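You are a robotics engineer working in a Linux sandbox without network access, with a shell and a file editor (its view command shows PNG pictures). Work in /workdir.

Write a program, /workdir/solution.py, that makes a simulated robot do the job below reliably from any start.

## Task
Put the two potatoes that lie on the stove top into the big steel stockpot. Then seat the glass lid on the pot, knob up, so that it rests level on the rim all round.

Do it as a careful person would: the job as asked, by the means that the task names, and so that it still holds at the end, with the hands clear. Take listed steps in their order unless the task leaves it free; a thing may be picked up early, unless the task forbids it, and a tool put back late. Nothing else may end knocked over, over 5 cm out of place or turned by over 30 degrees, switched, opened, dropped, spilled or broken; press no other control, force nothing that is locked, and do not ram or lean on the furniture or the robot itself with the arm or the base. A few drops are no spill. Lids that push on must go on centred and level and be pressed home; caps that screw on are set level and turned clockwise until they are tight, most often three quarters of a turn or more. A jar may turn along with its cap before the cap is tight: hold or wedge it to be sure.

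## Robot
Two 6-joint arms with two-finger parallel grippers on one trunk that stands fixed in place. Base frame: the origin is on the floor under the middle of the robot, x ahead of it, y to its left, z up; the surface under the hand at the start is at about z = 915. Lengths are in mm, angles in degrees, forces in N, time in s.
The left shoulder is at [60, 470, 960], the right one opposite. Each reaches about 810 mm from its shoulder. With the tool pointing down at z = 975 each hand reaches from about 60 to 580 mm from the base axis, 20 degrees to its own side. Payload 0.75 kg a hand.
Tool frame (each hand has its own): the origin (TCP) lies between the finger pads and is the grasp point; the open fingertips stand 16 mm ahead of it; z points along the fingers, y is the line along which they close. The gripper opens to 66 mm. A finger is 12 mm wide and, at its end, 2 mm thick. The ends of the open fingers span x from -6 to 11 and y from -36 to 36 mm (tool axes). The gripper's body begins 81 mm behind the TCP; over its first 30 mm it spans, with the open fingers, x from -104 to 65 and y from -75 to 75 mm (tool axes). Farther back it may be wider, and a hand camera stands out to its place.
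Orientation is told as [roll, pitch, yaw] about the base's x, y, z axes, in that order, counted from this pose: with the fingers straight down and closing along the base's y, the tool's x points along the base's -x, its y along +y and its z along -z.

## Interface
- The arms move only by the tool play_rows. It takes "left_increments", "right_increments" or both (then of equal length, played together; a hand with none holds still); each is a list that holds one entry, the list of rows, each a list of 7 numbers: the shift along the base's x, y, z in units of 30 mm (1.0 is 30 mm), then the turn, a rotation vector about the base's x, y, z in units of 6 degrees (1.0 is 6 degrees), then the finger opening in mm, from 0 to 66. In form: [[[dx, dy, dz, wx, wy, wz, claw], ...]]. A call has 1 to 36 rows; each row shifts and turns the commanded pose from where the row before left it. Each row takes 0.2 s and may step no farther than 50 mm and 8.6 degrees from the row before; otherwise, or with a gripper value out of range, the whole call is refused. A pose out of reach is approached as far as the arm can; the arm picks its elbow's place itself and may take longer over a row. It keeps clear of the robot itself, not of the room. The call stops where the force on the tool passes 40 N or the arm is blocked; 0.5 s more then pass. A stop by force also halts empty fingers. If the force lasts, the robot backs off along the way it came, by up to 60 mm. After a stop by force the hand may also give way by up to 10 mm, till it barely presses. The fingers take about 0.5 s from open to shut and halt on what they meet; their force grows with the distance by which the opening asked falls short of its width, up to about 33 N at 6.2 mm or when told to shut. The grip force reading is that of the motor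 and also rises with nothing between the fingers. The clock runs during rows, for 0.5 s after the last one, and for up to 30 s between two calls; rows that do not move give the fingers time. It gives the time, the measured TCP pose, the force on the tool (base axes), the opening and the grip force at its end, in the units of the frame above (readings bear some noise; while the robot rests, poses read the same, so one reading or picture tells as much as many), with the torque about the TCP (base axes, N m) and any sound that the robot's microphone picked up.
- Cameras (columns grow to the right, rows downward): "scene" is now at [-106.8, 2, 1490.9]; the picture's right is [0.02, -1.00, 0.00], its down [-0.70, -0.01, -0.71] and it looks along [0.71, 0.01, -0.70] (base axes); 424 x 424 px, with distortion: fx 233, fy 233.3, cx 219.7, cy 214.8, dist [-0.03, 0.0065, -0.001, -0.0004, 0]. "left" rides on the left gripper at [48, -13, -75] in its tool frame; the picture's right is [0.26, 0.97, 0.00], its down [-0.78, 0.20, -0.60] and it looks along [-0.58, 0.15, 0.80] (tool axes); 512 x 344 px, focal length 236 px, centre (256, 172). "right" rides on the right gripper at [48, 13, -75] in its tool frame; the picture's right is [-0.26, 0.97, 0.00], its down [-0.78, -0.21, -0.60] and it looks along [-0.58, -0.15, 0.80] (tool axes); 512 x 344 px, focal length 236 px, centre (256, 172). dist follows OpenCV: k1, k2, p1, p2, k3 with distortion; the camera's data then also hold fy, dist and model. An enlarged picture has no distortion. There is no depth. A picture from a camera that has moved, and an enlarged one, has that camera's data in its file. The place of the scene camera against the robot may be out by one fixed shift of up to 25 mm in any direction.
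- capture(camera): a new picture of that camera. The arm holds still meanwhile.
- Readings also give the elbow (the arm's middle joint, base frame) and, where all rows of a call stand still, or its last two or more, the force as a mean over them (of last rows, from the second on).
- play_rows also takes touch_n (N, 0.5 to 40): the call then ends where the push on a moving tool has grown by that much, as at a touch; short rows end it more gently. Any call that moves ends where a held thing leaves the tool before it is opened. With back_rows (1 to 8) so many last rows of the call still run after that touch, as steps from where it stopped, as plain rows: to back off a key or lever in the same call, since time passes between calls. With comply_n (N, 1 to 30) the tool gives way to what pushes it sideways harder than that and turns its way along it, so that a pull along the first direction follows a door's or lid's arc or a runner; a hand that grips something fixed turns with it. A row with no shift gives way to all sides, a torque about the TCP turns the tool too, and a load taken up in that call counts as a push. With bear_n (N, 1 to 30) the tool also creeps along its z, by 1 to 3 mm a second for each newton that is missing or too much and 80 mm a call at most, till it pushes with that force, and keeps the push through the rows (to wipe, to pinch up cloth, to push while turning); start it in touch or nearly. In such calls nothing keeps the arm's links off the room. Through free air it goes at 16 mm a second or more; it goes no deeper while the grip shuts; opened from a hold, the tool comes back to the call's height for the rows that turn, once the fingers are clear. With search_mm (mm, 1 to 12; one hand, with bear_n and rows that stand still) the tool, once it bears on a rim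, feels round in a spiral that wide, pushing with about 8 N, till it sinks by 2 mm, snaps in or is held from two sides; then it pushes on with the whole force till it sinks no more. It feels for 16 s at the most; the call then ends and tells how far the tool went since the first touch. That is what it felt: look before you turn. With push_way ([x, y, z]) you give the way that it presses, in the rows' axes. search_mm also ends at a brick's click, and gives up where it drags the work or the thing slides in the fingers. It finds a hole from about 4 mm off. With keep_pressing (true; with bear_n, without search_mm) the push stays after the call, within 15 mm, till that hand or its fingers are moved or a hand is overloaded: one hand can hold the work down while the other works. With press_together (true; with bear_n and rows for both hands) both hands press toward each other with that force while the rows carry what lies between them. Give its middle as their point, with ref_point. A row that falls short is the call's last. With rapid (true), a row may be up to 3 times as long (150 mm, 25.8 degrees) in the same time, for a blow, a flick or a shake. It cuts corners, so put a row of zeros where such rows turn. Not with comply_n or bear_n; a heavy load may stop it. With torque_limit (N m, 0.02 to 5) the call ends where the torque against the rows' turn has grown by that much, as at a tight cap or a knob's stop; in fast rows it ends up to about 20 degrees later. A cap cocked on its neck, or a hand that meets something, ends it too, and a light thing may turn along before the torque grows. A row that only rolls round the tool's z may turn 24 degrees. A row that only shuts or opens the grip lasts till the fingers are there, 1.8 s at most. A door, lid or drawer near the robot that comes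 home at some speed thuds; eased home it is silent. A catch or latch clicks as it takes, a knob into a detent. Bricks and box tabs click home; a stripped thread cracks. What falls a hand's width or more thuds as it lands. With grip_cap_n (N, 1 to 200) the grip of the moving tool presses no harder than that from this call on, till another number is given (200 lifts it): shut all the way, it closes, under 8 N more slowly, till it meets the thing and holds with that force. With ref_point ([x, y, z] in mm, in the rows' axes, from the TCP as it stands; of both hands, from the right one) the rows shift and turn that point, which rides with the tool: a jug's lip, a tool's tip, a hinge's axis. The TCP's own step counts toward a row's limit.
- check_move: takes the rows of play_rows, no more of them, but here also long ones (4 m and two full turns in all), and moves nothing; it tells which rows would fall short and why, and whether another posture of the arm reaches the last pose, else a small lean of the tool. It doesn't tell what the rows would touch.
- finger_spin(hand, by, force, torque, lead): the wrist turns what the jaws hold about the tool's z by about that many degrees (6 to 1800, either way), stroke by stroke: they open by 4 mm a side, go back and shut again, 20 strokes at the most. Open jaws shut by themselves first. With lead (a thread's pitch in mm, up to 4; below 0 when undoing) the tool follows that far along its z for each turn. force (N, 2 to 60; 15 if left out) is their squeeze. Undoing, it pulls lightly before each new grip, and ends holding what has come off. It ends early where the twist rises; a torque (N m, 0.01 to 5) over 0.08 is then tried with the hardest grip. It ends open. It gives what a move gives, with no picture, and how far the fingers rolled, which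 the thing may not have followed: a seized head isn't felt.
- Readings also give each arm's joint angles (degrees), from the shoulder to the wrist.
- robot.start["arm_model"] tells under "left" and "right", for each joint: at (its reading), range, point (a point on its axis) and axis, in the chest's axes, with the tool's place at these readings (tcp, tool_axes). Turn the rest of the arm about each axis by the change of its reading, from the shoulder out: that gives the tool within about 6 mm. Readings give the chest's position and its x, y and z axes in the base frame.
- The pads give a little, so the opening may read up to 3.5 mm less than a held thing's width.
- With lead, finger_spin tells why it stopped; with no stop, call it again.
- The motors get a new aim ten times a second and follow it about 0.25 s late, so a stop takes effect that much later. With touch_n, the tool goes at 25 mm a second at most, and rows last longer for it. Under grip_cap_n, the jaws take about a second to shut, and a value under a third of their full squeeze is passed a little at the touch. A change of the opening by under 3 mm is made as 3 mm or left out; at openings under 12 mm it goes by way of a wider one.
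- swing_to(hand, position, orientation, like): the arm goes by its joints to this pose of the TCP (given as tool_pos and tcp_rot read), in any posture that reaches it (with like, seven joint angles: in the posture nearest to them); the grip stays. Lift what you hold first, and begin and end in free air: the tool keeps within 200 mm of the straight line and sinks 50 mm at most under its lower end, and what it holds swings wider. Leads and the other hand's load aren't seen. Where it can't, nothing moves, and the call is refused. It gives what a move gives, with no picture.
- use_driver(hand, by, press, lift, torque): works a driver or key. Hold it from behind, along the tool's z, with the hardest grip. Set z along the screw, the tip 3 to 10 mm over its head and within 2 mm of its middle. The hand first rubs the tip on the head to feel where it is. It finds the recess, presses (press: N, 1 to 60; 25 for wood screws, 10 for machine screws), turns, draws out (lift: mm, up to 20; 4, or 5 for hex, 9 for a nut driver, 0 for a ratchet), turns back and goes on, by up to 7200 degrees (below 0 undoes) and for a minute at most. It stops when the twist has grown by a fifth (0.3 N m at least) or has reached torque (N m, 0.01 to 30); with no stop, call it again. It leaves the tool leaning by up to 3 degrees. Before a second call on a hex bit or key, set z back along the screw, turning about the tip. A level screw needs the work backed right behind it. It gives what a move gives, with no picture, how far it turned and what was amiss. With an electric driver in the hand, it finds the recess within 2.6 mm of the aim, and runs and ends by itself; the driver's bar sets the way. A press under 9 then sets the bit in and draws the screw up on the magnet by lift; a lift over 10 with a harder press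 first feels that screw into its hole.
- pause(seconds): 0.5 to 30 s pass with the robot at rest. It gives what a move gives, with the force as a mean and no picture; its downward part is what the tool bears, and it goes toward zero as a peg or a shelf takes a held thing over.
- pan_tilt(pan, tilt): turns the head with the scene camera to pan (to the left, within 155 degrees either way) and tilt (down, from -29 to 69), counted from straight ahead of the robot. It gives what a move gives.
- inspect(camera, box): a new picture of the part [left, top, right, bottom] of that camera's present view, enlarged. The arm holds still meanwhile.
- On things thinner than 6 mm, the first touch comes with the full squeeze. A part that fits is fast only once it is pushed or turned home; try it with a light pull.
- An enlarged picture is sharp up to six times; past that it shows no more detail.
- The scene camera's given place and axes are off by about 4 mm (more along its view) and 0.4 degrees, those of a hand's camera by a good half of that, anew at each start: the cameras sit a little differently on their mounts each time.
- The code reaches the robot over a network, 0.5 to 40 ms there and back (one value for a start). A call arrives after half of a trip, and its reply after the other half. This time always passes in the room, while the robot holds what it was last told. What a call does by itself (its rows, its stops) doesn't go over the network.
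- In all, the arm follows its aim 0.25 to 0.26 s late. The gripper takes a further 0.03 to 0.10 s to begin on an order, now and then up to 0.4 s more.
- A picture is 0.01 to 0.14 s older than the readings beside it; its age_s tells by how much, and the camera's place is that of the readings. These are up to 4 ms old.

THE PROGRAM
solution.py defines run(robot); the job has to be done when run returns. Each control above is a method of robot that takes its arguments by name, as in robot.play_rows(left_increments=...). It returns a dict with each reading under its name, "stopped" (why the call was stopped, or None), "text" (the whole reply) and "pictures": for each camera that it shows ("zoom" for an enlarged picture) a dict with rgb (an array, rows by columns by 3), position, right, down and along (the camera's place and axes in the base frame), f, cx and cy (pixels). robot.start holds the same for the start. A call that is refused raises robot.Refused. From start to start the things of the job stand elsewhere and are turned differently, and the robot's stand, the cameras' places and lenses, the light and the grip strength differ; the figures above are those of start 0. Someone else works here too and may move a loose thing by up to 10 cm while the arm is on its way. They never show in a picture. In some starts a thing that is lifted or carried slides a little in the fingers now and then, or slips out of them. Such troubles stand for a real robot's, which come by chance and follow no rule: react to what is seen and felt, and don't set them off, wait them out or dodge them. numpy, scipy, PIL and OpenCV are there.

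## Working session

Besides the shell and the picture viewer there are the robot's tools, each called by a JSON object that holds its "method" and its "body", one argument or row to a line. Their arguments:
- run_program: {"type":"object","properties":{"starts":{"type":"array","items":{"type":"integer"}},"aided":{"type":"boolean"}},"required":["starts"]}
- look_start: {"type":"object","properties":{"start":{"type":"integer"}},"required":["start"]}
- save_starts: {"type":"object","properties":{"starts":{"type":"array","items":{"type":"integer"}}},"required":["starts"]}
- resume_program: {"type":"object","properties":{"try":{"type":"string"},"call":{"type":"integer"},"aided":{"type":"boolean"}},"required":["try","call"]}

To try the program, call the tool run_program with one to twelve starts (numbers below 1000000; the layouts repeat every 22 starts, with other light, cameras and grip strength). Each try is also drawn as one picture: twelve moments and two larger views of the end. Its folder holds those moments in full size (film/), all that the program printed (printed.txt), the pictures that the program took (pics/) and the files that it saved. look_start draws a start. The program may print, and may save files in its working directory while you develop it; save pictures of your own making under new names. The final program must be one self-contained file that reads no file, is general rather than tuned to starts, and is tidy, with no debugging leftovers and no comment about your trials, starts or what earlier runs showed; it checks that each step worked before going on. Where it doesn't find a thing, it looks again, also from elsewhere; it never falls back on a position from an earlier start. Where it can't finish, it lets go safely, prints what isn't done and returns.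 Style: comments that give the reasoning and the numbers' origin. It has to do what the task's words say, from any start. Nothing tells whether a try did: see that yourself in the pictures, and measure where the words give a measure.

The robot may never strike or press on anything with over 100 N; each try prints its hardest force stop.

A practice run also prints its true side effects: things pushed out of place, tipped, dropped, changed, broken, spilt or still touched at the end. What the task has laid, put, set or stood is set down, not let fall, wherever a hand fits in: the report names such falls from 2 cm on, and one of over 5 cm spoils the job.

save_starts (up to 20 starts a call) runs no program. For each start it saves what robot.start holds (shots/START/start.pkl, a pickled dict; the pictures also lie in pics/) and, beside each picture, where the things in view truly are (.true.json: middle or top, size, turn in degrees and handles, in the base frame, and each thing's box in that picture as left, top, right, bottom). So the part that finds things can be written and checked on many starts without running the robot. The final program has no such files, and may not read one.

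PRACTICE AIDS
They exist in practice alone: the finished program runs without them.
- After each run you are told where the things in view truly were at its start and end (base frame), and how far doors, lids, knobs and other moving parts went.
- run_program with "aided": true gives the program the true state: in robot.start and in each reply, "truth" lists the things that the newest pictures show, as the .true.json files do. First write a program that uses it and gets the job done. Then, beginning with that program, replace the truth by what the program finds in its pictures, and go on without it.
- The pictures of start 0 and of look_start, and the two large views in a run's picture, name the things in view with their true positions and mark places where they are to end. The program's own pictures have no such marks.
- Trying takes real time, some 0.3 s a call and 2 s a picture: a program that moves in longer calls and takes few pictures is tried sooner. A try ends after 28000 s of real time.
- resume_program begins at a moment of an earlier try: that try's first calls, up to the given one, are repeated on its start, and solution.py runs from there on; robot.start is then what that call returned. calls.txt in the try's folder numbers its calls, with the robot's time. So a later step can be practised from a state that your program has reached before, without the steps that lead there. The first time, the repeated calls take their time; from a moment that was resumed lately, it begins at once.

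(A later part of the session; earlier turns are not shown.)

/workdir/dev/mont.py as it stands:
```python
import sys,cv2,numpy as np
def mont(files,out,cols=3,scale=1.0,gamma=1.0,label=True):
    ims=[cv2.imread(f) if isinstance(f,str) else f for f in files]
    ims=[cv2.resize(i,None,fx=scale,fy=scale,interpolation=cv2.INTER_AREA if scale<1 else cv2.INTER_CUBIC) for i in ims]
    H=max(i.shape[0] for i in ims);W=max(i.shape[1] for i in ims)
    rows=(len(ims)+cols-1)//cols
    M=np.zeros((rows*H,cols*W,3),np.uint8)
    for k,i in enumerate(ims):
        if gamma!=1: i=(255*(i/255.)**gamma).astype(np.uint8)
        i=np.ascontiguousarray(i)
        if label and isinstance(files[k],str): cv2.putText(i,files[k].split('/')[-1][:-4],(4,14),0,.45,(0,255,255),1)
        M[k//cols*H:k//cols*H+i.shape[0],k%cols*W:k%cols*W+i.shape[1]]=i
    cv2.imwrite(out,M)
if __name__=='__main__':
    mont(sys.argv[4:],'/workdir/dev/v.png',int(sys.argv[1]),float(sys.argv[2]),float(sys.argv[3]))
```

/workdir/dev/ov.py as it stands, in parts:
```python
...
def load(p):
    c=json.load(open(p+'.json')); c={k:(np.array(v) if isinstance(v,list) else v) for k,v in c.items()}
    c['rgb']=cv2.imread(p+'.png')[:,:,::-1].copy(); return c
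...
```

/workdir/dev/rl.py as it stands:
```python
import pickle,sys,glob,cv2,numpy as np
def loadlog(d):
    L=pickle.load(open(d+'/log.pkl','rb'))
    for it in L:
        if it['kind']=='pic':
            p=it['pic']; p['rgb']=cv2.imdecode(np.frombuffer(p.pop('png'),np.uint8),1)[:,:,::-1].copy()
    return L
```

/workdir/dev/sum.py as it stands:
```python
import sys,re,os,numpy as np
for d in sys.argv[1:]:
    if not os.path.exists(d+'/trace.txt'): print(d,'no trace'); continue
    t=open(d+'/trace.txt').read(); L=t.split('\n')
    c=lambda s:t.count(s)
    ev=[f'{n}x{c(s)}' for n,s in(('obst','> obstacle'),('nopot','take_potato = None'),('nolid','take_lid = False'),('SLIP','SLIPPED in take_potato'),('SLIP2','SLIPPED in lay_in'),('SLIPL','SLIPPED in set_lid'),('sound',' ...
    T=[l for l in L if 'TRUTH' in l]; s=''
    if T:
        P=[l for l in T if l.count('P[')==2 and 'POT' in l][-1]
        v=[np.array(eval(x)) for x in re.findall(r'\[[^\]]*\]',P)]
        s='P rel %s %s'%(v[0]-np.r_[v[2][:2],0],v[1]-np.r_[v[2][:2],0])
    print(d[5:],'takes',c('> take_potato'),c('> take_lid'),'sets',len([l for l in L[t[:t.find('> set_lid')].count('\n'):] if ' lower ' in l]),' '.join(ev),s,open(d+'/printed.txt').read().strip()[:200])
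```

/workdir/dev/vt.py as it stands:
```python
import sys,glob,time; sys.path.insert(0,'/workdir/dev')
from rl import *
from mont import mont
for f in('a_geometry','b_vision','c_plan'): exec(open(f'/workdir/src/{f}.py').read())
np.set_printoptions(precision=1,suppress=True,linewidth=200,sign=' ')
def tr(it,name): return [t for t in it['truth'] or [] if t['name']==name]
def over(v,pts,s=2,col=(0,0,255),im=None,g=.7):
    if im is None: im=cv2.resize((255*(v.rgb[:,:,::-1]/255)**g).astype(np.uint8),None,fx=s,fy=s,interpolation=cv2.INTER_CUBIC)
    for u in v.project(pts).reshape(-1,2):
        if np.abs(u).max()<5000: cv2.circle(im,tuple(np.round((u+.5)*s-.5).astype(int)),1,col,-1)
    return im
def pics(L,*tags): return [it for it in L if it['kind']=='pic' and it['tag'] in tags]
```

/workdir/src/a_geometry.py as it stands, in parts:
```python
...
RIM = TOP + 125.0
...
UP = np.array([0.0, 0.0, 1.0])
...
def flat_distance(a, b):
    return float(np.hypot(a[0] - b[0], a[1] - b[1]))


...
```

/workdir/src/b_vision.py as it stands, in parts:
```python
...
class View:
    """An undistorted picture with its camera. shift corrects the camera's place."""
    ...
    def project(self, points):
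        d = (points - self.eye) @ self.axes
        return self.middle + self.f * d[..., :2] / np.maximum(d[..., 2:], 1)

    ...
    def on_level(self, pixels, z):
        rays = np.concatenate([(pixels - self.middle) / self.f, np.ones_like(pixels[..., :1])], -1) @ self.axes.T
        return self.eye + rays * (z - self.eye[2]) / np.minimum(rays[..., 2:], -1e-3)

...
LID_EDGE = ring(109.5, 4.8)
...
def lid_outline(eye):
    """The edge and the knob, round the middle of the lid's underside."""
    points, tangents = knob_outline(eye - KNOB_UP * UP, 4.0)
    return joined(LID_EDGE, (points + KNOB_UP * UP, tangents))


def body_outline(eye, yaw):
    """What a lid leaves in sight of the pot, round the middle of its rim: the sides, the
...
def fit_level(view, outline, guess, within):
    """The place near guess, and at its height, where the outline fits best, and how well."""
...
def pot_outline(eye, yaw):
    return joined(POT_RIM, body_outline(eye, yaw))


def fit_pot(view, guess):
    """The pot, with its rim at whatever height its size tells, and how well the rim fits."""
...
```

{"method": "run_program", "body": {
  "starts": [1001,1002,1003,1004,1005,1006,1007,1008,1009,1010,1011,1012],
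  "aided": true
}}

```text
start 1001: the program ran to its end; ended at 161 s after 141 calls; force stops 0; side effects: none; picture: runs/015_start1001/film.png
truly, at the start (base frame, mm): potato middle [545.0, -308.0, 936.0], turned 162.0 degrees; stockpot middle [500.0, -37.0, 978.0], turned 90.0 degrees; potato middle [418.0, -244.0, 939.0], turned -25.0 degrees; stockpot lid middle [480.0, 203.0, 940.0], turned 0.0 degrees; oven mitt middle [530.0, -515.0, 943.0]; vent fan button middle [587.0, -365.0, 1432.0], slid to -0.0 (shut 0.0, open 3.0); cooktop light button middle [587.0, -303.0, 1432.0], slid to -0.0 (shut 0.0, open 3.0); utensil unit top drawer middle [550.0, 529.0, 805.0], slid to 0.0 (shut 0.0, open 400.0)
truly, at the end (base frame, mm): stockpot middle [500.0, -37.0, 978.0], turned 90.0 degrees; stockpot lid middle [500.0, -37.0, 1065.0], turned -19.0 degrees; oven mitt middle [530.0, -515.0, 943.0]; vent fan button middle [587.0, -365.0, 1432.0], slid to -0.0 (shut 0.0, open 3.0); cooktop light button middle [587.0, -303.0, 1432.0], slid to -0.0 (shut 0.0, open 3.0)
truly, parts that move: vent fan button slides from 0 (shut) to 3 (open) mm: -0 at the start, -0 to -0 on the way, -0 at the end; cooktop light button slides from 0 (shut) to 3 (open) mm: -0 at the start, -0 to -0 on the way, -0 at the end; utensil unit top drawer slides from 0 (shut) to 400 (open) mm: 0 at the start, 0 to 0 on the way, 0 at the end; microwave start button slides from 0 (shut) to 3 (open) mm: -0 at the start, -0 to -0 on the way, -0 at the end; oven door turns from 0 (shut) to 88 (open) degrees: -0 at the start, -0 to -0 on the way, -0 at the end; oven knob turns from 0 (shut) to 300 (open) degrees: 0 at the start, 0 to 0 on the way, 0 at the end; back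 left burner knob turns from 0 (shut) to 270 (open) degrees: 0 at the start, 0 to 0 on the way, 0 at the end; microwave turntable turns from 0 (shut) to 360 (open) degrees: 0 at the start, 0 to 0 on the way, 0 at the end

start 1002: the program ran to its end; ended at 174 s after 160 calls; force stops 0; side effects: none; picture: runs/015_start1002/film.png
truly, at the start (base frame, mm): potato middle [489.0, -255.0, 936.0], turned -79.0 degrees; stockpot middle [530.0, -30.0, 978.0], turned 90.0 degrees; potato middle [344.0, -206.0, 939.0], turned -67.0 degrees; stockpot lid middle [443.0, 263.0, 940.0], turned 82.0 degrees; oven mitt middle [480.0, -465.0, 943.0]; vent fan button middle [537.0, -315.0, 1432.0], slid to -0.0 (shut 0.0, open 3.0); utensil unit top drawer middle [500.0, 579.0, 805.0], slid to 0.0 (shut 0.0, open 400.0); cooktop light button middle [537.0, -253.0, 1432.0], slid to -0.0 (shut 0.0, open 3.0); microwave stop button middle [537.0, -315.0, 1497.0], slid to -0.0 (shut 0.0, open 3.0)
truly, at the end (base frame, mm): stockpot middle [531.0, -30.0, 978.0], turned 90.0 degrees; stockpot lid middle [530.0, -28.0, 1065.0], turned 60.0 degrees; oven mitt middle [480.0, -465.0, 943.0]; vent fan button middle [537.0, -315.0, 1432.0], slid to -0.0 (shut 0.0, open 3.0); cooktop light button middle [537.0, -253.0, 1432.0], slid to -0.0 (shut 0.0, open 3.0); microwave stop button middle [537.0, -315.0, 1497.0], slid to -0.0 (shut 0.0, open 3.0)
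truly, parts that move: vent fan button slides from 0 (shut) to 3 (open) mm: -0 at the start, -0 to -0 on the way, -0 at the end; utensil unit top drawer slides from 0 (shut) to 400 (open) mm: 0 at the start, 0 to 0 on the way, 0 at the end; cooktop light button slides from 0 (shut) to 3 (open) mm: -0 at the start, -0 to -0 on the way, -0 at the end; microwave stop button slides from 0 (shut) to 3 (open) mm: -0 at the start, -0 to -0 on the way, -0 at the end; microwave start button slides from 0 (shut) to 3 (open) mm: -0 at the start, -0 to -0 on the way, -0 at the end; oven door turns from 0 (shut) to 88 (open) degrees: -0 at the start, -0 to -0 on the way, -0 at the end; oven knob turns from 0 (shut) to 300 (open) degrees: 0 at the start, 0 to 0 on the way, 0 at the end; back right burner knob turns from 0 (shut) to 270 (open) degrees: 0 at the start, 0 to 0 on the way, 0 at the end

start 1003: the program ran to its end; ended at 166 s after 162 calls; force stops 0; side effects: none; picture: runs/015_start1003/film.png
truly, at the start (base frame, mm): potato middle [600.0, -278.0, 936.0], turned -2.0 degrees; stockpot middle [543.0, -80.0, 978.0], turned 90.0 degrees; potato middle [544.0, -363.0, 939.0], turned -3.0 degrees; stockpot lid middle [591.0, 220.0, 940.0], turned -162.0 degrees; oven mitt middle [530.0, -515.0, 943.0]; vent fan button middle [587.0, -365.0, 1432.0], slid to -0.0 (shut 0.0, open 3.0); cooktop light button middle [587.0, -303.0, 1432.0], slid to -0.0 (shut 0.0, open 3.0); utensil unit top drawer middle [550.0, 529.0, 805.0], slid to 0.0 (shut 0.0, open 400.0)
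truly, at the end (base frame, mm): stockpot middle [544.0, -79.0, 978.0], turned 91.0 degrees; stockpot lid middle [543.0, -79.0, 1065.0], turned 170.0 degrees; oven mitt middle [530.0, -515.0, 943.0]; vent fan button middle [587.0, -365.0, 1432.0], slid to -0.0 (shut 0.0, open 3.0); cooktop light button middle [587.0, -303.0, 1432.0], slid to -0.0 (shut 0.0, open 3.0)
truly, parts that move: vent fan button slides from 0 (shut) to 3 (open) mm: -0 at the start, -0 to -0 on the way, -0 at the end; cooktop light button slides from 0 (shut) to 3 (open) mm: -0 at the start, -0 to -0 on the way, -0 at the end; utensil unit top drawer slides from 0 (shut) to 400 (open) mm: 0 at the start, 0 to 0 on the way, 0 at the end; front right burner knob turns from 0 (shut) to 270 (open) degrees: 0 at the start, 0 to 0 on the way, 0 at the end; back right burner knob turns from 0 (shut) to 270 (open) degrees: 0 at the start, 0 to 0 on the way, 0 at the end; microwave stop button slides from 0 (shut) to 3 (open) mm: -0 at the start, -0 to -0 on the way, -0 at the end; microwave start button slides from 0 (shut) to 3 (open) mm: -0 at the start, -0 to -0 on the way, -0 at the end; oven knob turns from 0 (shut) to 300 (open) degrees: 0 at the start, 0 to 0 on the way, 0 at the end

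start 1004: the program ran to its end; ended at 169 s after 158 calls; force stops 0; side effects: none; picture: runs/015_start1004/film.png
truly, at the start (base frame, mm): potato middle [638.0, -278.0, 936.0], turned -2.0 degrees; stockpot middle [540.0, -87.0, 978.0], turned 171.0 degrees; potato middle [462.0, -287.0, 939.0], turned 108.0 degrees; stockpot lid middle [595.0, 202.0, 940.0], turned -173.0 degrees; oven mitt middle [530.0, -515.0, 943.0]; vent fan button middle [587.0, -365.0, 1432.0], slid to -0.0 (shut 0.0, open 3.0); cooktop light button middle [587.0, -303.0, 1432.0], slid to -0.0 (shut 0.0, open 3.0); utensil unit top drawer middle [550.0, 529.0, 805.0], slid to 0.0 (shut 0.0, open 400.0)
truly, at the end (base frame, mm): stockpot middle [544.0, -86.0, 978.0], turned 171.0 degrees; stockpot lid middle [544.0, -86.0, 1065.0], turned 157.0 degrees; oven mitt middle [530.0, -515.0, 943.0]; vent fan button middle [587.0, -365.0, 1432.0], slid to -0.0 (shut 0.0, open 3.0); cooktop light button middle [587.0, -303.0, 1432.0], slid to -0.0 (shut 0.0, open 3.0)
truly, parts that move: vent fan button slides from 0 (shut) to 3 (open) mm: -0 at the start, -0 to -0 on the way, -0 at the end; cooktop light button slides from 0 (shut) to 3 (open) mm: -0 at the start, -0 to -0 on the way, -0 at the end; utensil unit top drawer slides from 0 (shut) to 400 (open) mm: 0 at the start, 0 to 0 on the way, 0 at the end; front right burner knob turns from 0 (shut) to 270 (open) degrees: 0 at the start, 0 to 0 on the way, 0 at the end; microwave stop button slides from 0 (shut) to 3 (open) mm: -0 at the start, -0 to -0 on the way, -0 at the end; microwave start button slides from 0 (shut) to 3 (open) mm: -0 at the start, -0 to -0 on the way, -0 at the end; back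 right burner knob turns from 0 (shut) to 270 (open) degrees: 0 at the start, 0 to 0 on the way, 0 at the end; oven knob turns from 0 (shut) to 300 (open) degrees: 0 at the start, 0 to 0 on the way, 0 at the end

start 1005: the program ran to its end; ended at 145 s after 133 calls; force stops 0; side effects: none; picture: runs/015_start1005/film.png
truly, at the start (base frame, mm): potato middle [619.0, -228.0, 936.0], turned -2.0 degrees; stockpot middle [447.0, -29.0, 978.0], turned 159.0 degrees; potato middle [423.0, -272.0, 939.0], turned 59.0 degrees; stockpot lid middle [525.0, 279.0, 940.0], turned 93.0 degrees; oven mitt middle [480.0, -465.0, 943.0]; vent fan button middle [537.0, -315.0, 1432.0], slid to -0.0 (shut 0.0, open 3.0); utensil unit top drawer middle [500.0, 579.0, 805.0], slid to 0.0 (shut 0.0, open 400.0); cooktop light button middle [537.0, -253.0, 1432.0], slid to -0.0 (shut 0.0, open 3.0)
truly, at the end (base frame, mm): stockpot middle [447.0, -29.0, 978.0], turned 160.0 degrees; stockpot lid middle [447.0, -28.0, 1065.0], turned 63.0 degrees; oven mitt middle [480.0, -465.0, 943.0]; vent fan button middle [537.0, -315.0, 1432.0], slid to -0.0 (shut 0.0, open 3.0); cooktop light button middle [537.0, -253.0, 1432.0], slid to -0.0 (shut 0.0, open 3.0)
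truly, parts that move: vent fan button slides from 0 (shut) to 3 (open) mm: -0 at the start, -0 to -0 on the way, -0 at the end; utensil unit top drawer slides from 0 (shut) to 400 (open) mm: 0 at the start, 0 to 0 on the way, 0 at the end; cooktop light button slides from 0 (shut) to 3 (open) mm: -0 at the start, -0 to -0 on the way, -0 at the end; front right burner knob turns from 0 (shut) to 270 (open) degrees: 0 at the start, 0 to 0 on the way, 0 at the end; back right burner knob turns from 0 (shut) to 270 (open) degrees: 0 at the start, 0 to 0 on the way, 0 at the end; oven knob turns from 0 (shut) to 300 (open) degrees: 0 at the start, 0 to 0 on the way, 0 at the end; back left burner knob turns from 0 (shut) to 270 (open) degrees: 0 at the start, 0 to 0 on the way, 0 at the end; microwave turntable turns from 0 (shut) to 360 (open) degrees: 0 at the start, 0 to 0 on the way, 0 at the end

start 1006: the program ran to its end; ended at 188 s after 175 calls; force stops 1, the hardest at 40 N; side effects: none; picture: runs/015_start1006/film.png
truly, at the start (base frame, mm): potato middle [593.0, -261.0, 936.0], turned 65.0 degrees; stockpot middle [541.0, -30.0, 978.0], turned 90.0 degrees; potato middle [382.0, -158.0, 939.0], turned -179.0 degrees; stockpot lid middle [521.0, 210.0, 940.0], turned 0.0 degrees; oven mitt middle [530.0, -465.0, 943.0]; vent fan button middle [587.0, -315.0, 1432.0], slid to -0.0 (shut 0.0, open 3.0); utensil unit top drawer middle [550.0, 579.0, 805.0], slid to 0.0 (shut 0.0, open 400.0)
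truly, at the end (base frame, mm): stockpot middle [543.0, -30.0, 978.0], turned 90.0 degrees; stockpot lid middle [541.0, -30.0, 1065.0], turned -19.0 degrees; oven mitt middle [530.0, -465.0, 943.0]; vent fan button middle [587.0, -315.0, 1432.0], slid to -0.0 (shut 0.0, open 3.0); cooktop light button middle [587.0, -253.0, 1432.0], slid to -0.0 (shut 0.0, open 3.0)
truly, parts that move: vent fan button slides from 0 (shut) to 3 (open) mm: -0 at the start, -0 to -0 on the way, -0 at the end; utensil unit top drawer slides from 0 (shut) to 400 (open) mm: 0 at the start, 0 to 0 on the way, 0 at the end; cooktop light button slides from 0 (shut) to 3 (open) mm: -0 at the start, -0 to -0 on the way, -0 at the end; oven door turns from 0 (shut) to 88 (open) degrees: -0 at the start, -0 to -0 on the way, -0 at the end; oven knob turns from 0 (shut) to 300 (open) degrees: 0 at the start, 0 to 0 on the way, 0 at the end; back right burner knob turns from 0 (shut) to 270 (open) degrees: 0 at the start, 0 to 0 on the way, 0 at the end; back left burner knob turns from 0 (shut) to 270 (open) degrees: 0 at the start, 0 to 0 on the way, 0 at the end; front right burner knob turns from 0 (shut) to 270 (open) degrees: 0 at the start, 0 to 0 on the way, 0 at the end

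start 1007: the program ran to its end; ended at 125 s after 114 calls; force stops 0; side effects: none; picture: runs/015_start1007/film.png
truly, at the start (base frame, mm): potato middle [427.0, -257.0, 936.0], turned -118.0 degrees; stockpot middle [391.0, -10.0, 978.0], turned 176.0 degrees; potato middle [311.0, -265.0, 939.0], turned -102.0 degrees; stockpot lid middle [454.0, 243.0, 940.0], turned 3.0 degrees; oven mitt middle [480.0, -465.0, 943.0]; vent fan button middle [537.0, -315.0, 1432.0], slid to -0.0 (shut 0.0, open 3.0); utensil unit top drawer middle [500.0, 579.0, 805.0], slid to 0.0 (shut 0.0, open 400.0); cooktop light button middle [537.0, -253.0, 1432.0], slid to -0.0 (shut 0.0, open 3.0); microwave stop button middle [537.0, -315.0, 1497.0], slid to -0.0 (shut 0.0, open 3.0)
truly, at the end (base frame, mm): stockpot middle [391.0, -10.0, 978.0], turned 176.0 degrees; stockpot lid middle [392.0, -10.0, 1065.0], turned -23.0 degrees; oven mitt middle [480.0, -465.0, 943.0]; vent fan button middle [537.0, -315.0, 1432.0], slid to -0.0 (shut 0.0, open 3.0); cooktop light button middle [537.0, -253.0, 1432.0], slid to -0.0 (shut 0.0, open 3.0); microwave stop button middle [537.0, -315.0, 1497.0], slid to -0.0 (shut 0.0, open 3.0)
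truly, parts that move: vent fan button slides from 0 (shut) to 3 (open) mm: -0 at the start, -0 to -0 on the way, -0 at the end; utensil unit top drawer slides from 0 (shut) to 400 (open) mm: 0 at the start, 0 to 0 on the way, 0 at the end; cooktop light button slides from 0 (shut) to 3 (open) mm: -0 at the start, -0 to -0 on the way, -0 at the end; microwave stop button slides from 0 (shut) to 3 (open) mm: -0 at the start, -0 to -0 on the way, -0 at the end; microwave start button slides from 0 (shut) to 3 (open) mm: -0 at the start, -0 to -0 on the way, -0 at the end; oven door turns from 0 (shut) to 88 (open) degrees: -0 at the start, -0 to -0 on the way, -0 at the end; oven knob turns from 0 (shut) to 300 (open) degrees: 0 at the start, 0 to 0 on the way, 0 at the end; back right burner knob turns from 0 (shut) to 270 (open) degrees: 0 at the start, 0 to 0 on the way, 0 at the end

start 1008: the program ran to its end; ended at 146 s after 132 calls; force stops 0; side effects: none; picture: runs/015_start1008/film.png
truly, at the start (base frame, mm): potato middle [581.0, -278.0, 936.0], turned -2.0 degrees; stockpot middle [438.0, -46.0, 978.0], turned 7.0 degrees; potato middle [399.0, -325.0, 939.0], turned -94.0 degrees; stockpot lid middle [479.0, 223.0, 940.0], turned -78.0 degrees; oven mitt middle [480.0, -515.0, 943.0]; vent fan button middle [537.0, -365.0, 1432.0], slid to -0.0 (shut 0.0, open 3.0); cooktop light button middle [537.0, -303.0, 1432.0], slid to -0.0 (shut 0.0, open 3.0); utensil unit top drawer middle [500.0, 529.0, 805.0], slid to 0.0 (shut 0.0, open 400.0)
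truly, at the end (base frame, mm): stockpot middle [443.0, -45.0, 978.0], turned 7.0 degrees; stockpot lid middle [442.0, -43.0, 1065.0], turned -101.0 degrees; oven mitt middle [480.0, -515.0, 943.0]; vent fan button middle [537.0, -365.0, 1432.0], slid to -0.0 (shut 0.0, open 3.0); cooktop light button middle [537.0, -303.0, 1432.0], slid to -0.0 (shut 0.0, open 3.0); utensil unit top drawer middle [500.0, 529.0, 805.0], slid to 0.0 (shut 0.0, open 400.0)
truly, parts that move: vent fan button slides from 0 (shut) to 3 (open) mm: -0 at the start, -0 to -0 on the way, -0 at the end; cooktop light button slides from 0 (shut) to 3 (open) mm: -0 at the start, -0 to -0 on the way, -0 at the end; utensil unit top drawer slides from 0 (shut) to 400 (open) mm: 0 at the start, 0 to 0 on the way, 0 at the end; front right burner knob turns from 0 (shut) to 270 (open) degrees: 0 at the start, 0 to 0 on the way, 0 at the end; back right burner knob turns from 0 (shut) to 270 (open) degrees: 0 at the start, 0 to 0 on the way, 0 at the end; oven knob turns from 0 (shut) to 300 (open) degrees: 0 at the start, 0 to 0 on the way, 0 at the end; back left burner knob turns from 0 (shut) to 270 (open) degrees: 0 at the start, 0 to 0 on the way, 0 at the end; microwave turntable turns from 0 (shut) to 360 (open) degrees: 0 at the start, 0 to 0 on the way, 0 at the end

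start 1009: the program ran to its end; ended at 166 s after 143 calls; force stops 0; side effects: none; picture: runs/015_start1009/film.png
truly, at the start (base frame, mm): potato middle [498.0, -355.0, 936.0], turned 1.0 degrees; stockpot middle [450.0, -63.0, 978.0], turned 90.0 degrees; potato middle [340.0, -328.0, 939.0], turned -61.0 degrees; stockpot lid middle [430.0, 177.0, 940.0], turned 0.0 degrees; oven mitt middle [480.0, -565.0, 943.0]; vent fan button middle [537.0, -415.0, 1432.0], slid to -0.0 (shut 0.0, open 3.0); cooktop light button middle [537.0, -353.0, 1432.0], slid to -0.0 (shut 0.0, open 3.0); utensil unit top drawer middle [500.0, 479.0, 805.0], slid to 0.0 (shut 0.0, open 400.0); sandwich bags box middle [680.0, 640.0, 985.0], turned -70.0 degrees
truly, at the end (base frame, mm): stockpot middle [450.0, -63.0, 978.0], turned 90.0 degrees; stockpot lid middle [449.0, -62.0, 1065.0], turned -17.0 degrees; oven mitt middle [480.0, -565.0, 943.0]; vent fan button middle [537.0, -415.0, 1432.0], slid to -0.0 (shut 0.0, open 3.0); cooktop light button middle [537.0, -353.0, 1432.0], slid to -0.0 (shut 0.0, open 3.0); utensil unit top drawer middle [500.0, 479.0, 805.0], slid to 0.0 (shut 0.0, open 400.0)
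truly, parts that move: vent fan button slides from 0 (shut) to 3 (open) mm: -0 at the start, -0 to -0 on the way, -0 at the end; cooktop light button slides from 0 (shut) to 3 (open) mm: -0 at the start, -0 to -0 on the way, -0 at the end; utensil unit top drawer slides from 0 (shut) to 400 (open) mm: 0 at the start, 0 to 0 on the way, 0 at the end; oven door turns from 0 (shut) to 88 (open) degrees: -0 at the start, -0 to -0 on the way, -0 at the end; oven knob turns from 0 (shut) to 300 (open) degrees: 0 at the start, 0 to 0 on the way, 0 at the end; back left burner knob turns from 0 (shut) to 270 (open) degrees: 0 at the start, 0 to 0 on the way, 0 at the end; microwave turntable turns from 0 (shut) to 360 (open) degrees: 0 at the start, 0 to 0 on the way, 0 at the end; back right burner knob turns from 0 (shut) to 270 (open) degrees: 0 at the start, 0 to 0 on the way, 0 at the end

start 1010: the program ran to its end; ended at 140 s after 127 calls; force stops 0; side effects: none; picture: runs/015_start1010/film.png
truly, at the start (base frame, mm): potato middle [547.0, -339.0, 936.0], turned 149.0 degrees; stockpot middle [367.0, -80.0, 978.0], turned 90.0 degrees; potato middle [345.0, -346.0, 939.0], turned 3.0 degrees; stockpot lid middle [393.0, 219.0, 940.0], turned 164.0 degrees; cooktop light button middle [537.0, -303.0, 1432.0], slid to -0.0 (shut 0.0, open 3.0); vent fan button middle [537.0, -365.0, 1432.0], slid to -0.0 (shut 0.0, open 3.0); microwave start button middle [537.0, -303.0, 1497.0], slid to -0.0 (shut 0.0, open 3.0); microwave stop button middle [537.0, -365.0, 1497.0], slid to -0.0 (shut 0.0, open 3.0); utensil unit top drawer middle [500.0, 529.0, 805.0], slid to 0.0 (shut 0.0, open 400.0); microwave timer dial middle [530.0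, -334.0, 1577.0], turned to 0.0 degrees (shut 0.0, open 240.0)
truly, at the end (base frame, mm): potato middle [359.0, -39.0, 941.0], turned -68.0 degrees; stockpot middle [367.0, -80.0, 978.0], turned 90.0 degrees; stockpot lid middle [375.0, -82.0, 1065.0], turned 141.0 degrees; oven mitt middle [480.0, -515.0, 943.0]; vent fan button middle [537.0, -365.0, 1432.0], slid to -0.0 (shut 0.0, open 3.0); cooktop light button middle [537.0, -303.0, 1432.0], slid to -0.0 (shut 0.0, open 3.0); microwave stop button middle [537.0, -365.0, 1497.0], slid to -0.0 (shut 0.0, open 3.0); microwave start button middle [537.0, -303.0, 1497.0], slid to -0.0 (shut 0.0, open 3.0); utensil unit top drawer middle [500.0, 529.0, 805.0], slid to 0.0 (shut 0.0, open 400.0)
truly, parts that move: cooktop light button slides from 0 (shut) to 3 (open) mm: -0 at the start, -0 to -0 on the way, -0 at the end; vent fan button slides from 0 (shut) to 3 (open) mm: -0 at the start, -0 to -0 on the way, -0 at the end; microwave start button slides from 0 (shut) to 3 (open) mm: -0 at the start, -0 to -0 on the way, -0 at the end; microwave stop button slides from 0 (shut) to 3 (open) mm: -0 at the start, -0 to -0 on the way, -0 at the end; utensil unit top drawer slides from 0 (shut) to 400 (open) mm: 0 at the start, 0 to 0 on the way, 0 at the end; microwave timer dial turns from 0 (shut) to 240 (open) degrees: 0 at the start, 0 to 0 on the way, 0 at the end; oven knob turns from 0 (shut) to 300 (open) degrees: 0 at the start, 0 to 0 on the way, 0 at the end; back right burner knob turns from 0 (shut) to 270 (open) degrees: 0 at the start, 0 to 0 on the way, 0 at the end

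start 1011: the program ran to its end; ended at 143 s after 125 calls; force stops 0; side effects: none; picture: runs/015_start1011/film.png
truly, at the start (base frame, mm): potato middle [573.0, -104.0, 936.0], turned 85.0 degrees; stockpot middle [416.0, -30.0, 978.0], turned 90.0 degrees; potato middle [464.0, -266.0, 939.0], turned 132.0 degrees; stockpot lid middle [397.0, 242.0, 940.0], turned -178.0 degrees; oven mitt middle [530.0, -465.0, 943.0]; vent fan button middle [587.0, -315.0, 1432.0], slid to -0.0 (shut 0.0, open 3.0); utensil unit top drawer middle [550.0, 579.0, 805.0], slid to 0.0 (shut 0.0, open 400.0)
truly, at the end (base frame, mm): stockpot middle [416.0, -30.0, 978.0], turned 90.0 degrees; stockpot lid middle [417.0, -30.0, 1065.0], turned 162.0 degrees; oven mitt middle [530.0, -465.0, 943.0]; vent fan button middle [587.0, -315.0, 1432.0], slid to -0.0 (shut 0.0, open 3.0)
truly, parts that move: vent fan button slides from 0 (shut) to 3 (open) mm: -0 at the start, -0 to -0 on the way, -0 at the end; utensil unit top drawer slides from 0 (shut) to 400 (open) mm: 0 at the start, 0 to 0 on the way, 0 at the end; cooktop light button slides from 0 (shut) to 3 (open) mm: -0 at the start, -0 to -0 on the way, -0 at the end; front right burner knob turns from 0 (shut) to 270 (open) degrees: 0 at the start, 0 to 0 on the way, 0 at the end; microwave stop button slides from 0 (shut) to 3 (open) mm: -0 at the start, -0 to -0 on the way, -0 at the end; microwave start button slides from 0 (shut) to 3 (open) mm: -0 at the start, -0 to -0 on the way, -0 at the end; back right burner knob turns from 0 (shut) to 270 (open) degrees: 0 at the start, 0 to 0 on the way, 0 at the end; oven knob turns from 0 (shut) to 300 (open) degrees: 0 at the start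, 0 to 0 on the way, 0 at the end

start 1012: the program ran to its end; ended at 142 s after 131 calls; force stops 0; side effects: none; picture: runs/015_start1012/film.png
truly, at the start (base frame, mm): potato middle [519.0, -300.0, 936.0], turned 57.0 degrees; stockpot middle [441.0, -47.0, 978.0], turned 4.0 degrees; potato middle [379.0, -229.0, 939.0], turned -151.0 degrees; stockpot lid middle [482.0, 217.0, 940.0], turned 108.0 degrees; oven mitt middle [480.0, -515.0, 943.0]; vent fan button middle [537.0, -365.0, 1432.0], slid to -0.0 (shut 0.0, open 3.0); cooktop light button middle [537.0, -303.0, 1432.0], slid to -0.0 (shut 0.0, open 3.0); utensil unit top drawer middle [500.0, 529.0, 805.0], slid to 0.0 (shut 0.0, open 400.0); microwave stop button middle [537.0, -365.0, 1497.0], slid to -0.0 (shut 0.0, open 3.0); microwave start button middle [537.0, -303.0, 1497.0], slid to -0.0 (shut 0.0, open 3.0)
truly, at the end (base frame, mm): stockpot middle [441.0, -47.0, 978.0], turned 4.0 degrees; stockpot lid middle [440.0, -46.0, 1065.0], turned 84.0 degrees; oven mitt middle [480.0, -515.0, 943.0]; vent fan button middle [537.0, -365.0, 1432.0], slid to -0.0 (shut 0.0, open 3.0); cooktop light button middle [537.0, -303.0, 1432.0], slid to -0.0 (shut 0.0, open 3.0); microwave stop button middle [537.0, -365.0, 1497.0], slid to -0.0 (shut 0.0, open 3.0); microwave start button middle [537.0, -303.0, 1497.0], slid to -0.0 (shut 0.0, open 3.0)
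truly, parts that move: vent fan button slides from 0 (shut) to 3 (open) mm: -0 at the start, -0 to -0 on the way, -0 at the end; cooktop light button slides from 0 (shut) to 3 (open) mm: -0 at the start, -0 to -0 on the way, -0 at the end; utensil unit top drawer slides from 0 (shut) to 400 (open) mm: 0 at the start, 0 to 0 on the way, 0 at the end; microwave stop button slides from 0 (shut) to 3 (open) mm: -0 at the start, -0 to -0 on the way, -0 at the end; microwave start button slides from 0 (shut) to 3 (open) mm: -0 at the start, -0 to -0 on the way, -0 at the end; oven door turns from 0 (shut) to 88 (open) degrees: -0 at the start, -0 to -0 on the way, -0 at the end; oven knob turns from 0 (shut) to 300 (open) degrees: 0 at the start, 0 to 0 on the way, 0 at the end; back right burner knob turns from 0 (shut) to 270 (open) degrees: 0 at the start, 0 to 0 on the way, 0 at the end
```

```bash
cd /workdir; python dev/sum.py runs/015*; cut -c1-150 runs/015_start1010/trace.txt | awk '/> find_lid/{p=1} p{print}' | grep -v "> pot_stands\|pot_stands = True\| reach " | sed 's/P\[[0-9, -]*\] //g'; grep -A2 "> find_pot ()" runs/015_start1010/trace.txt | head -4 | cut -c1-120
```

```text
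015_start1001 takes 2 2 sets 3  P rel [  4  59 944] [ 57   7 941] 
015_start1002 takes 2 2 sets 3  P rel [ 62  10 944] [  5  65 941] 
015_start1003 takes 2 2 sets 3  P rel [  4  60 946] [ 63 -15 941] 
015_start1004 takes 2 2 sets 4  P rel [  5  61 946] [ 56   0 941] 
015_start1005 takes 2 1 sets 2  P rel [ 57   0 944] [  5  52 940] 
015_start1006 takes 2 2 sets 3 stopx1 P rel [ 64   0 944] [  9  61 941] 
015_start1007 takes 2 1 sets 2  P rel [ 58  10 945] [ -8  55 941] 
015_start1008 takes 2 1 sets 3  P rel [ 59 -11 945] [  3  54 941] 
015_start1009 takes 2 2 sets 3  P rel [ 59   6 945] [  6  59 941] 
015_start1010 takes 2 1 sets 2  P rel [ 60  -5 944] [ -8  41 941] 
015_start1011 takes 2 1 sets 2  P rel [ 61  -8 945] [  1  38 941] 
015_start1012 takes 2 1 sets 2  P rel [ 56  -4 944] [ 11  53 941] 
  78   91.5 > find_lid ()
  79   91.5  fit_level = ([ 287.  -107.5 1040. ], 0.33)
  79   91.5  fit_level = ([ 286.2 -108.3 1083. ], 0.32)
  79   91.5  fit_level = ([ 287.2 -106.4 1040. ], 0.35)
  79   91.5  fit_lid = None
  81   91.5  fit_level = ([393.9 215.  915. ], 0.77)
  81   91.5  fit_level = ([393.7 215.8 958. ], 0.63)
  81   91.5  fit_level = ([393.9 214.9 915. ], 0.86)
  81   91.5  fit_lid = [393.9 215.  915. ]
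  81   91.5 find_lid = [393.9 215.  915. ]
  81   91.5 > find_pot ()
  83   91.5  fit_pot = (Pot([ 369.1  -82.5 1039.5] 90), 0.76)
  83   91.5  fit_level = ([ 368.7  -82.4 1040. ], 0.63)
  83   91.5 plan_lid = None
  83   91.5 plan_lid = (2.34, 46.00)
  83   91.5 > take_lid (, left, [393.9 215.  915. ], 46.00)
  86   98.9  fit_level = ([393.9 215.3 915. ], 0.81)
  87   98.9  fit_knob = ([394.1 215.4 960.4], 1.05)
  89  100.7  fit_knob = ([393.4 217.  960.3], 1.03)
  91  102.2  fit_knob = ([393.3 218.4 960.1], 0.98)
  92  103.7  grip True 39.0
  92  103.7  align (, [-0.5  3.1 45.1])= None
  92  103.7 take_lid = True
  92  103.7 > set_lid (, left, 46.00, 915.00)
  99  114.1       TRUTH POT[367, -80, 978] LID[371, -81, 1088]t1
  99  114.1   fit_level = ([ 372.   -79.4 1040. ], 0.49)
 100  114.1       TRUTH POT[367, -80, 978] LID[370, -81, 1088]t1
 100  114.1   fit_level = ([ 367.6  -80.  1040. ], 0.48)
 101  114.1   fit_level = ([ 372.3  -79.8 1040. ], 0.48)
 102  114.1   fit_level = ([ 372.   -79.7 1040. ], 0.52)
 109  120.9  lower l [ 372.3  -79.8 1077.    46.     0.     0. ] -> True off [-0.5 -0.2  9.3] op 39.0
 110  120.9      TRUTH POT[367, -80, 978] LID[373, -79, 1065]
 110  120.9  fit_level = ([ 369.5  -77.6 1040. ], 0.55)
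 112  121.9       TRUTH POT[367, -80, 978] LID[373, -79, 1070]t1
 112  121.9   fit_level = ([ 372.   -79.7 1040. ], 0.53)
 121  129.2  lower l [ 374.6  -82.2 1077.3   46.     0.     0. ] -> True off [-1.1 -0.4  9.1] op 39.0
 122  129.2      TRUTH POT[367, -80, 978] LID[375, -82, 1065]
 122  129.2  fit_level = ([ 371.1  -80.4 1040. ], 0.53)
 123  130.6  release = None
 127  140.0 > find_lid ()
 128  140.0  fit_level = ([ 375.3  -81.  1040. ], 0.75)
 128  140.0  fit_level = ([ 375.5  -80.8 1083. ], 0.94)
 128  140.0  fit_level = ([ 374.9  -80.8 1040. ], 0.69)
 128  140.0  fit_lid = [ 375.3  -81.  1040. ]
 129  140.0  fit_level = ([ 375.5  -81.  1040. ], 0.69)
 129  140.0 find_lid = [ 375.5  -81.  1040. ]
 130  140.0  fit_level = ([ 372.   -79.7 1040. ], 0.54)
   5    2.6 > find_pot ()
   6    2.6      TRUTH P[345, -346, 939] P[547, -339, 936] POT[367, -80, 978] LID[393, 219, 940]
   7    2.6  fit_pot = (Pot([ 376.   -80.7 1043.9] 90), 0.72)
--
```

```bash
cd /workdir && cat > dev/cache_lid.py <<'E'
# caches, per run, the head pictures of the lid phase with truth -> dev/cache/<run>.pkl
import os
exec(open('/workdir/dev/vt.py').read())
os.makedirs('dev/cache',exist_ok=True)
for d in sys.argv[1:]:
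    out='dev/cache/'+os.path.basename(d)+'.pkl'
    if os.path.exists(out): continue
    L=[it for it in loadlog(d) if it['kind']=='pic' and it['cam']=='scene' and it['zoom']]
    first=[it for it in L if it['tag']=='find_pot'][0]
    v=View(first['pic']); t=np.r_[tr(first,'stockpot')[0]['centre'][:2],RIM]
    pot,_=fit_pot(v,t); shift=(RIM-pot.centre[2])*UP
    k=[i for i,it in enumerate(L) if it['tag']=='take_lid'][0]
    ref=[it for it in L[:k] if it['tag']=='find_pot'][-1]
    v=View(ref['pic'],shift); t=np.r_[tr(ref,'stockpot')[0]['centre'][:2],RIM]
    pot,_=fit_pot(v,t); g=v.on_level(v.project(pot.centre),RIM); c,_=fit_level(v,pot_outline(v.eye-g,pot.yaw),g,6)
    pickle.dump(dict(shift=shift,ref=ref,centre=c,yaw=pot.yaw,off=c-t,rest=[it for it in L[k:] if it['tag'] in('pot_stands','set_lid','find_lid') and tr(it,'stockpot') and tr(it,'stockpot lid')]),open(out,'wb'))
E
python dev/cache_lid.py runs/01[2345]*; cat > dev/ev_lid.py <<'E'
exec(open('/workdir/dev/vt.py').read())
for f in sorted(glob.glob('dev/cache/*.pkl')):
    C=pickle.load(open(f,'rb')); eb=[];eh=[];ef=[]
    for it in C['rest']:
        v=View(it['pic'],C['shift']); p=np.r_[tr(it,'stockpot')[0]['centre'][:2],RIM]+C['off']; lt=tr(it,'stockpot lid')[0]; l=np.r_[lt['centre'][:2],RIM]+C['off']
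        if it['tag']=='pot_stands': eb.append(fit_level(v,body_outline(v.eye-p,C['yaw']),p,15)[0]-p)
        elif abs(lt['centre'][2]-1065)<1 and flat_distance(l,p)<15:
            if it['tag']=='set_lid': eh.append(fit_level(v,LID_EDGE,l,15)[0]-l)
            else: ef.append(fit_level(v,lid_outline(v.eye-l),l,6)[0]-l)
    m=lambda e:'%5.1f %5.1f (%.1f)'%(*np.mean(e,0)[:2],np.linalg.norm(e,axis=1).max()) if e else '-'
    print(f[10:-4].ljust(14),'x%d'%C['centre'][0],'f%d'%(C['ref']['pic']['f']/100),'dz%5.1f'%C['shift'][2],'body',m(eb),' held',m(eh),' free',m(ef))
E
python dev/ev_lid.py
```

```text
012_start0     x429 f8 dz  3.5 body  -0.8  -0.3 (1.1)  held   0.1  -0.7 (0.7)  free  -0.1   0.0 (0.4)
012_start1     x589 f9 dz -0.4 body  -1.3   0.1 (2.1)  held   1.1   0.1 (1.2)  free  -1.1   0.5 (1.4)
013_start10    x548 f9 dz-11.0 body  -0.5  -0.4 (1.2)  held   0.5   0.3 (1.2)  free   0.5  -0.2 (0.6)
013_start11    x494 f9 dz  1.1 body  -1.2   0.0 (1.3)  held   0.4  -0.3 (1.6)  free  -0.3  -0.1 (0.7)
013_start2     x460 f8 dz -1.4 body  -0.2  -0.5 (0.6)  held  -1.5   0.4 (1.5)  free  -0.6   0.0 (1.1)
013_start3     x592 f9 dz  3.6 body  -1.4  -0.0 (2.2)  held  -1.0  -0.5 (1.9)  free  -1.0  -0.3 (1.4)
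013_start4     x362 f7 dz  0.6 body  -0.3   0.0 (0.6)  held  -1.0   0.5 (1.5)  free  -1.1   0.5 (1.5)
013_start5     x472 f8 dz -7.0 body   0.4  -0.2 (1.1)  held   0.4  -0.7 (1.0)  free  -0.3  -0.2 (0.4)
013_start6     x568 f9 dz -2.8 body  -0.6  -0.1 (0.7)  held   1.3  -0.1 (1.3)  free   0.4   0.0 (0.5)
013_start7     x497 f8 dz  5.1 body  -0.6   0.4 (1.1)  held  -3.2   1.0 (3.4)  free  -0.6   0.3 (0.7)
013_start8     x552 f9 dz -4.8 body  -0.6   0.0 (1.2)  held  -0.2   0.3 (0.6)  free  -0.5   0.5 (0.8)
013_start9     x470 f8 dz -0.2 body  -0.1  -0.3 (0.4)  held  -1.0  -0.7 (1.3)  free  -1.5  -0.5 (1.8)
014_start12    x546 f9 dz -2.2 body  -0.2  -0.1 (0.4)  held   0.6  -0.0 (0.6)  free   0.2  -0.1 (0.2)
014_start13    x537 f9 dz -0.5 body  -1.0   0.1 (1.7)  held  -0.6  -0.7 (1.7)  free  -1.3   0.1 (1.5)
014_start14    x529 f8 dz  3.0 body  -0.4   0.2 (1.5)  held -  free   0.2  -0.7 (0.8)
014_start15    x426 f8 dz -8.3 body  -2.9   0.2 (3.0)  held  -0.1  -0.7 (0.9)  free  -0.7   0.6 (1.1)
014_start16    x528 f8 dz -3.4 body  -0.9   0.1 (1.1)  held   0.1  -0.3 (0.4)  free  -0.8   0.5 (0.9)
014_start17    x406 f8 dz  7.8 body  -0.8  -0.1 (0.9)  held  -0.2   0.1 (0.5)  free  -0.7   0.3 (1.0)
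014_start18    x449 f8 dz -3.0 body  -0.7   1.1 (1.5)  held  -0.5  -1.3 (1.5)  free  -1.2  -0.7 (1.6)
014_start19    x449 f8 dz  6.1 body  -1.0  -0.1 (1.6)  held   0.5  -0.1 (0.9)  free  -0.1   0.9 (1.2)
014_start20    x358 f7 dz -3.7 body   0.8  -0.2 (3.4)  held  -0.8   0.8 (1.5)  free  -1.1   0.2 (1.1)
014_start21    x425 f8 dz  0.6 body  -0.1  -0.1 (0.2)  held  -0.7  -1.0 (1.3)  free  -1.1   0.1 (1.3)
015_start1001  x482 f8 dz  0.1 body  -0.9  -0.1 (1.1)  held   1.0  -0.4 (1.2)  free  -0.8  -0.3 (1.1)
015_start1002  x523 f9 dz -4.9 body  -0.3   0.1 (0.4)  held   0.7  -0.4 (1.0)  free  -0.1  -0.3 (0.5)
015_start1003  x539 f9 dz -6.6 body  -0.7   0.3 (1.0)  held   0.7  -0.4 (1.1)  free   0.3  -0.8 (1.0)
015_start1004  x541 f9 dz -3.0 body  -0.7  -0.2 (1.7)  held  -0.8  -0.0 (1.7)  free  -1.0   0.4 (1.2)
015_start1005  x430 f8 dz  5.4 body  -0.6   0.2 (1.9)  held  -0.3   0.1 (0.7)  free  -0.1   0.5 (0.7)
015_start1006  x534 f9 dz -1.8 body  -0.5  -0.0 (1.1)  held   1.3  -0.5 (1.5)  free  -0.3  -0.5 (0.7)
015_start1007  x400 f8 dz -5.5 body  -0.5  -1.0 (1.7)  held  -1.1   0.2 (1.4)  free  -1.0  -0.1 (1.1)
015_start1008  x437 f8 dz -3.4 body  -0.6   0.8 (1.1)  held  -0.3  -0.8 (1.3)  free  -0.9  -0.6 (1.4)
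015_start1009  x459 f8 dz -0.8 body  -1.5   0.0 (2.5)  held   0.4  -0.7 (1.3)  free  -0.5   0.0 (0.8)
015_start1010  x376 f7 dz -3.6 body   3.9  -0.2 (4.1)  held  -2.3   0.6 (4.2)  free  -0.6   0.6 (0.9)
015_start1011  x405 f8 dz -3.5 body   0.8   0.5 (3.5)  held  -0.6   0.4 (1.0)  free  -0.0   0.1 (0.2)
015_start1012  x456 f8 dz  2.7 body  -0.6   0.1 (0.8)  held  -0.1  -0.5 (0.7)  free  -0.8   0.3 (1.3)
```

```bash
cd /workdir && cat > dev/t1.py <<'E'
exec(open('/workdir/dev/vt.py').read())
C=pickle.load(open('dev/cache/015_start1010.pkl','rb'))
it=[i for i in C['rest'] if i['tag']=='pot_stands'][-1]
ims=[]
for i in (C['ref'],it):
    v=View(i['pic'],C['shift']); p=C['centre']
    im=over(v,np.zeros((0,3)),s=1.5,g=.5); 
    if i is it: im=over(v,body_outline(v.eye-p,C['yaw'])[0]+p,s=1.5,im=im)
    ims.append(im)
print(ims[0].shape,ims[1].shape)
cv2.imwrite('dev/v.png',np.hstack(ims))
E
python dev/t1.py
```

```text
(636, 636, 3) (636, 636, 3)
```

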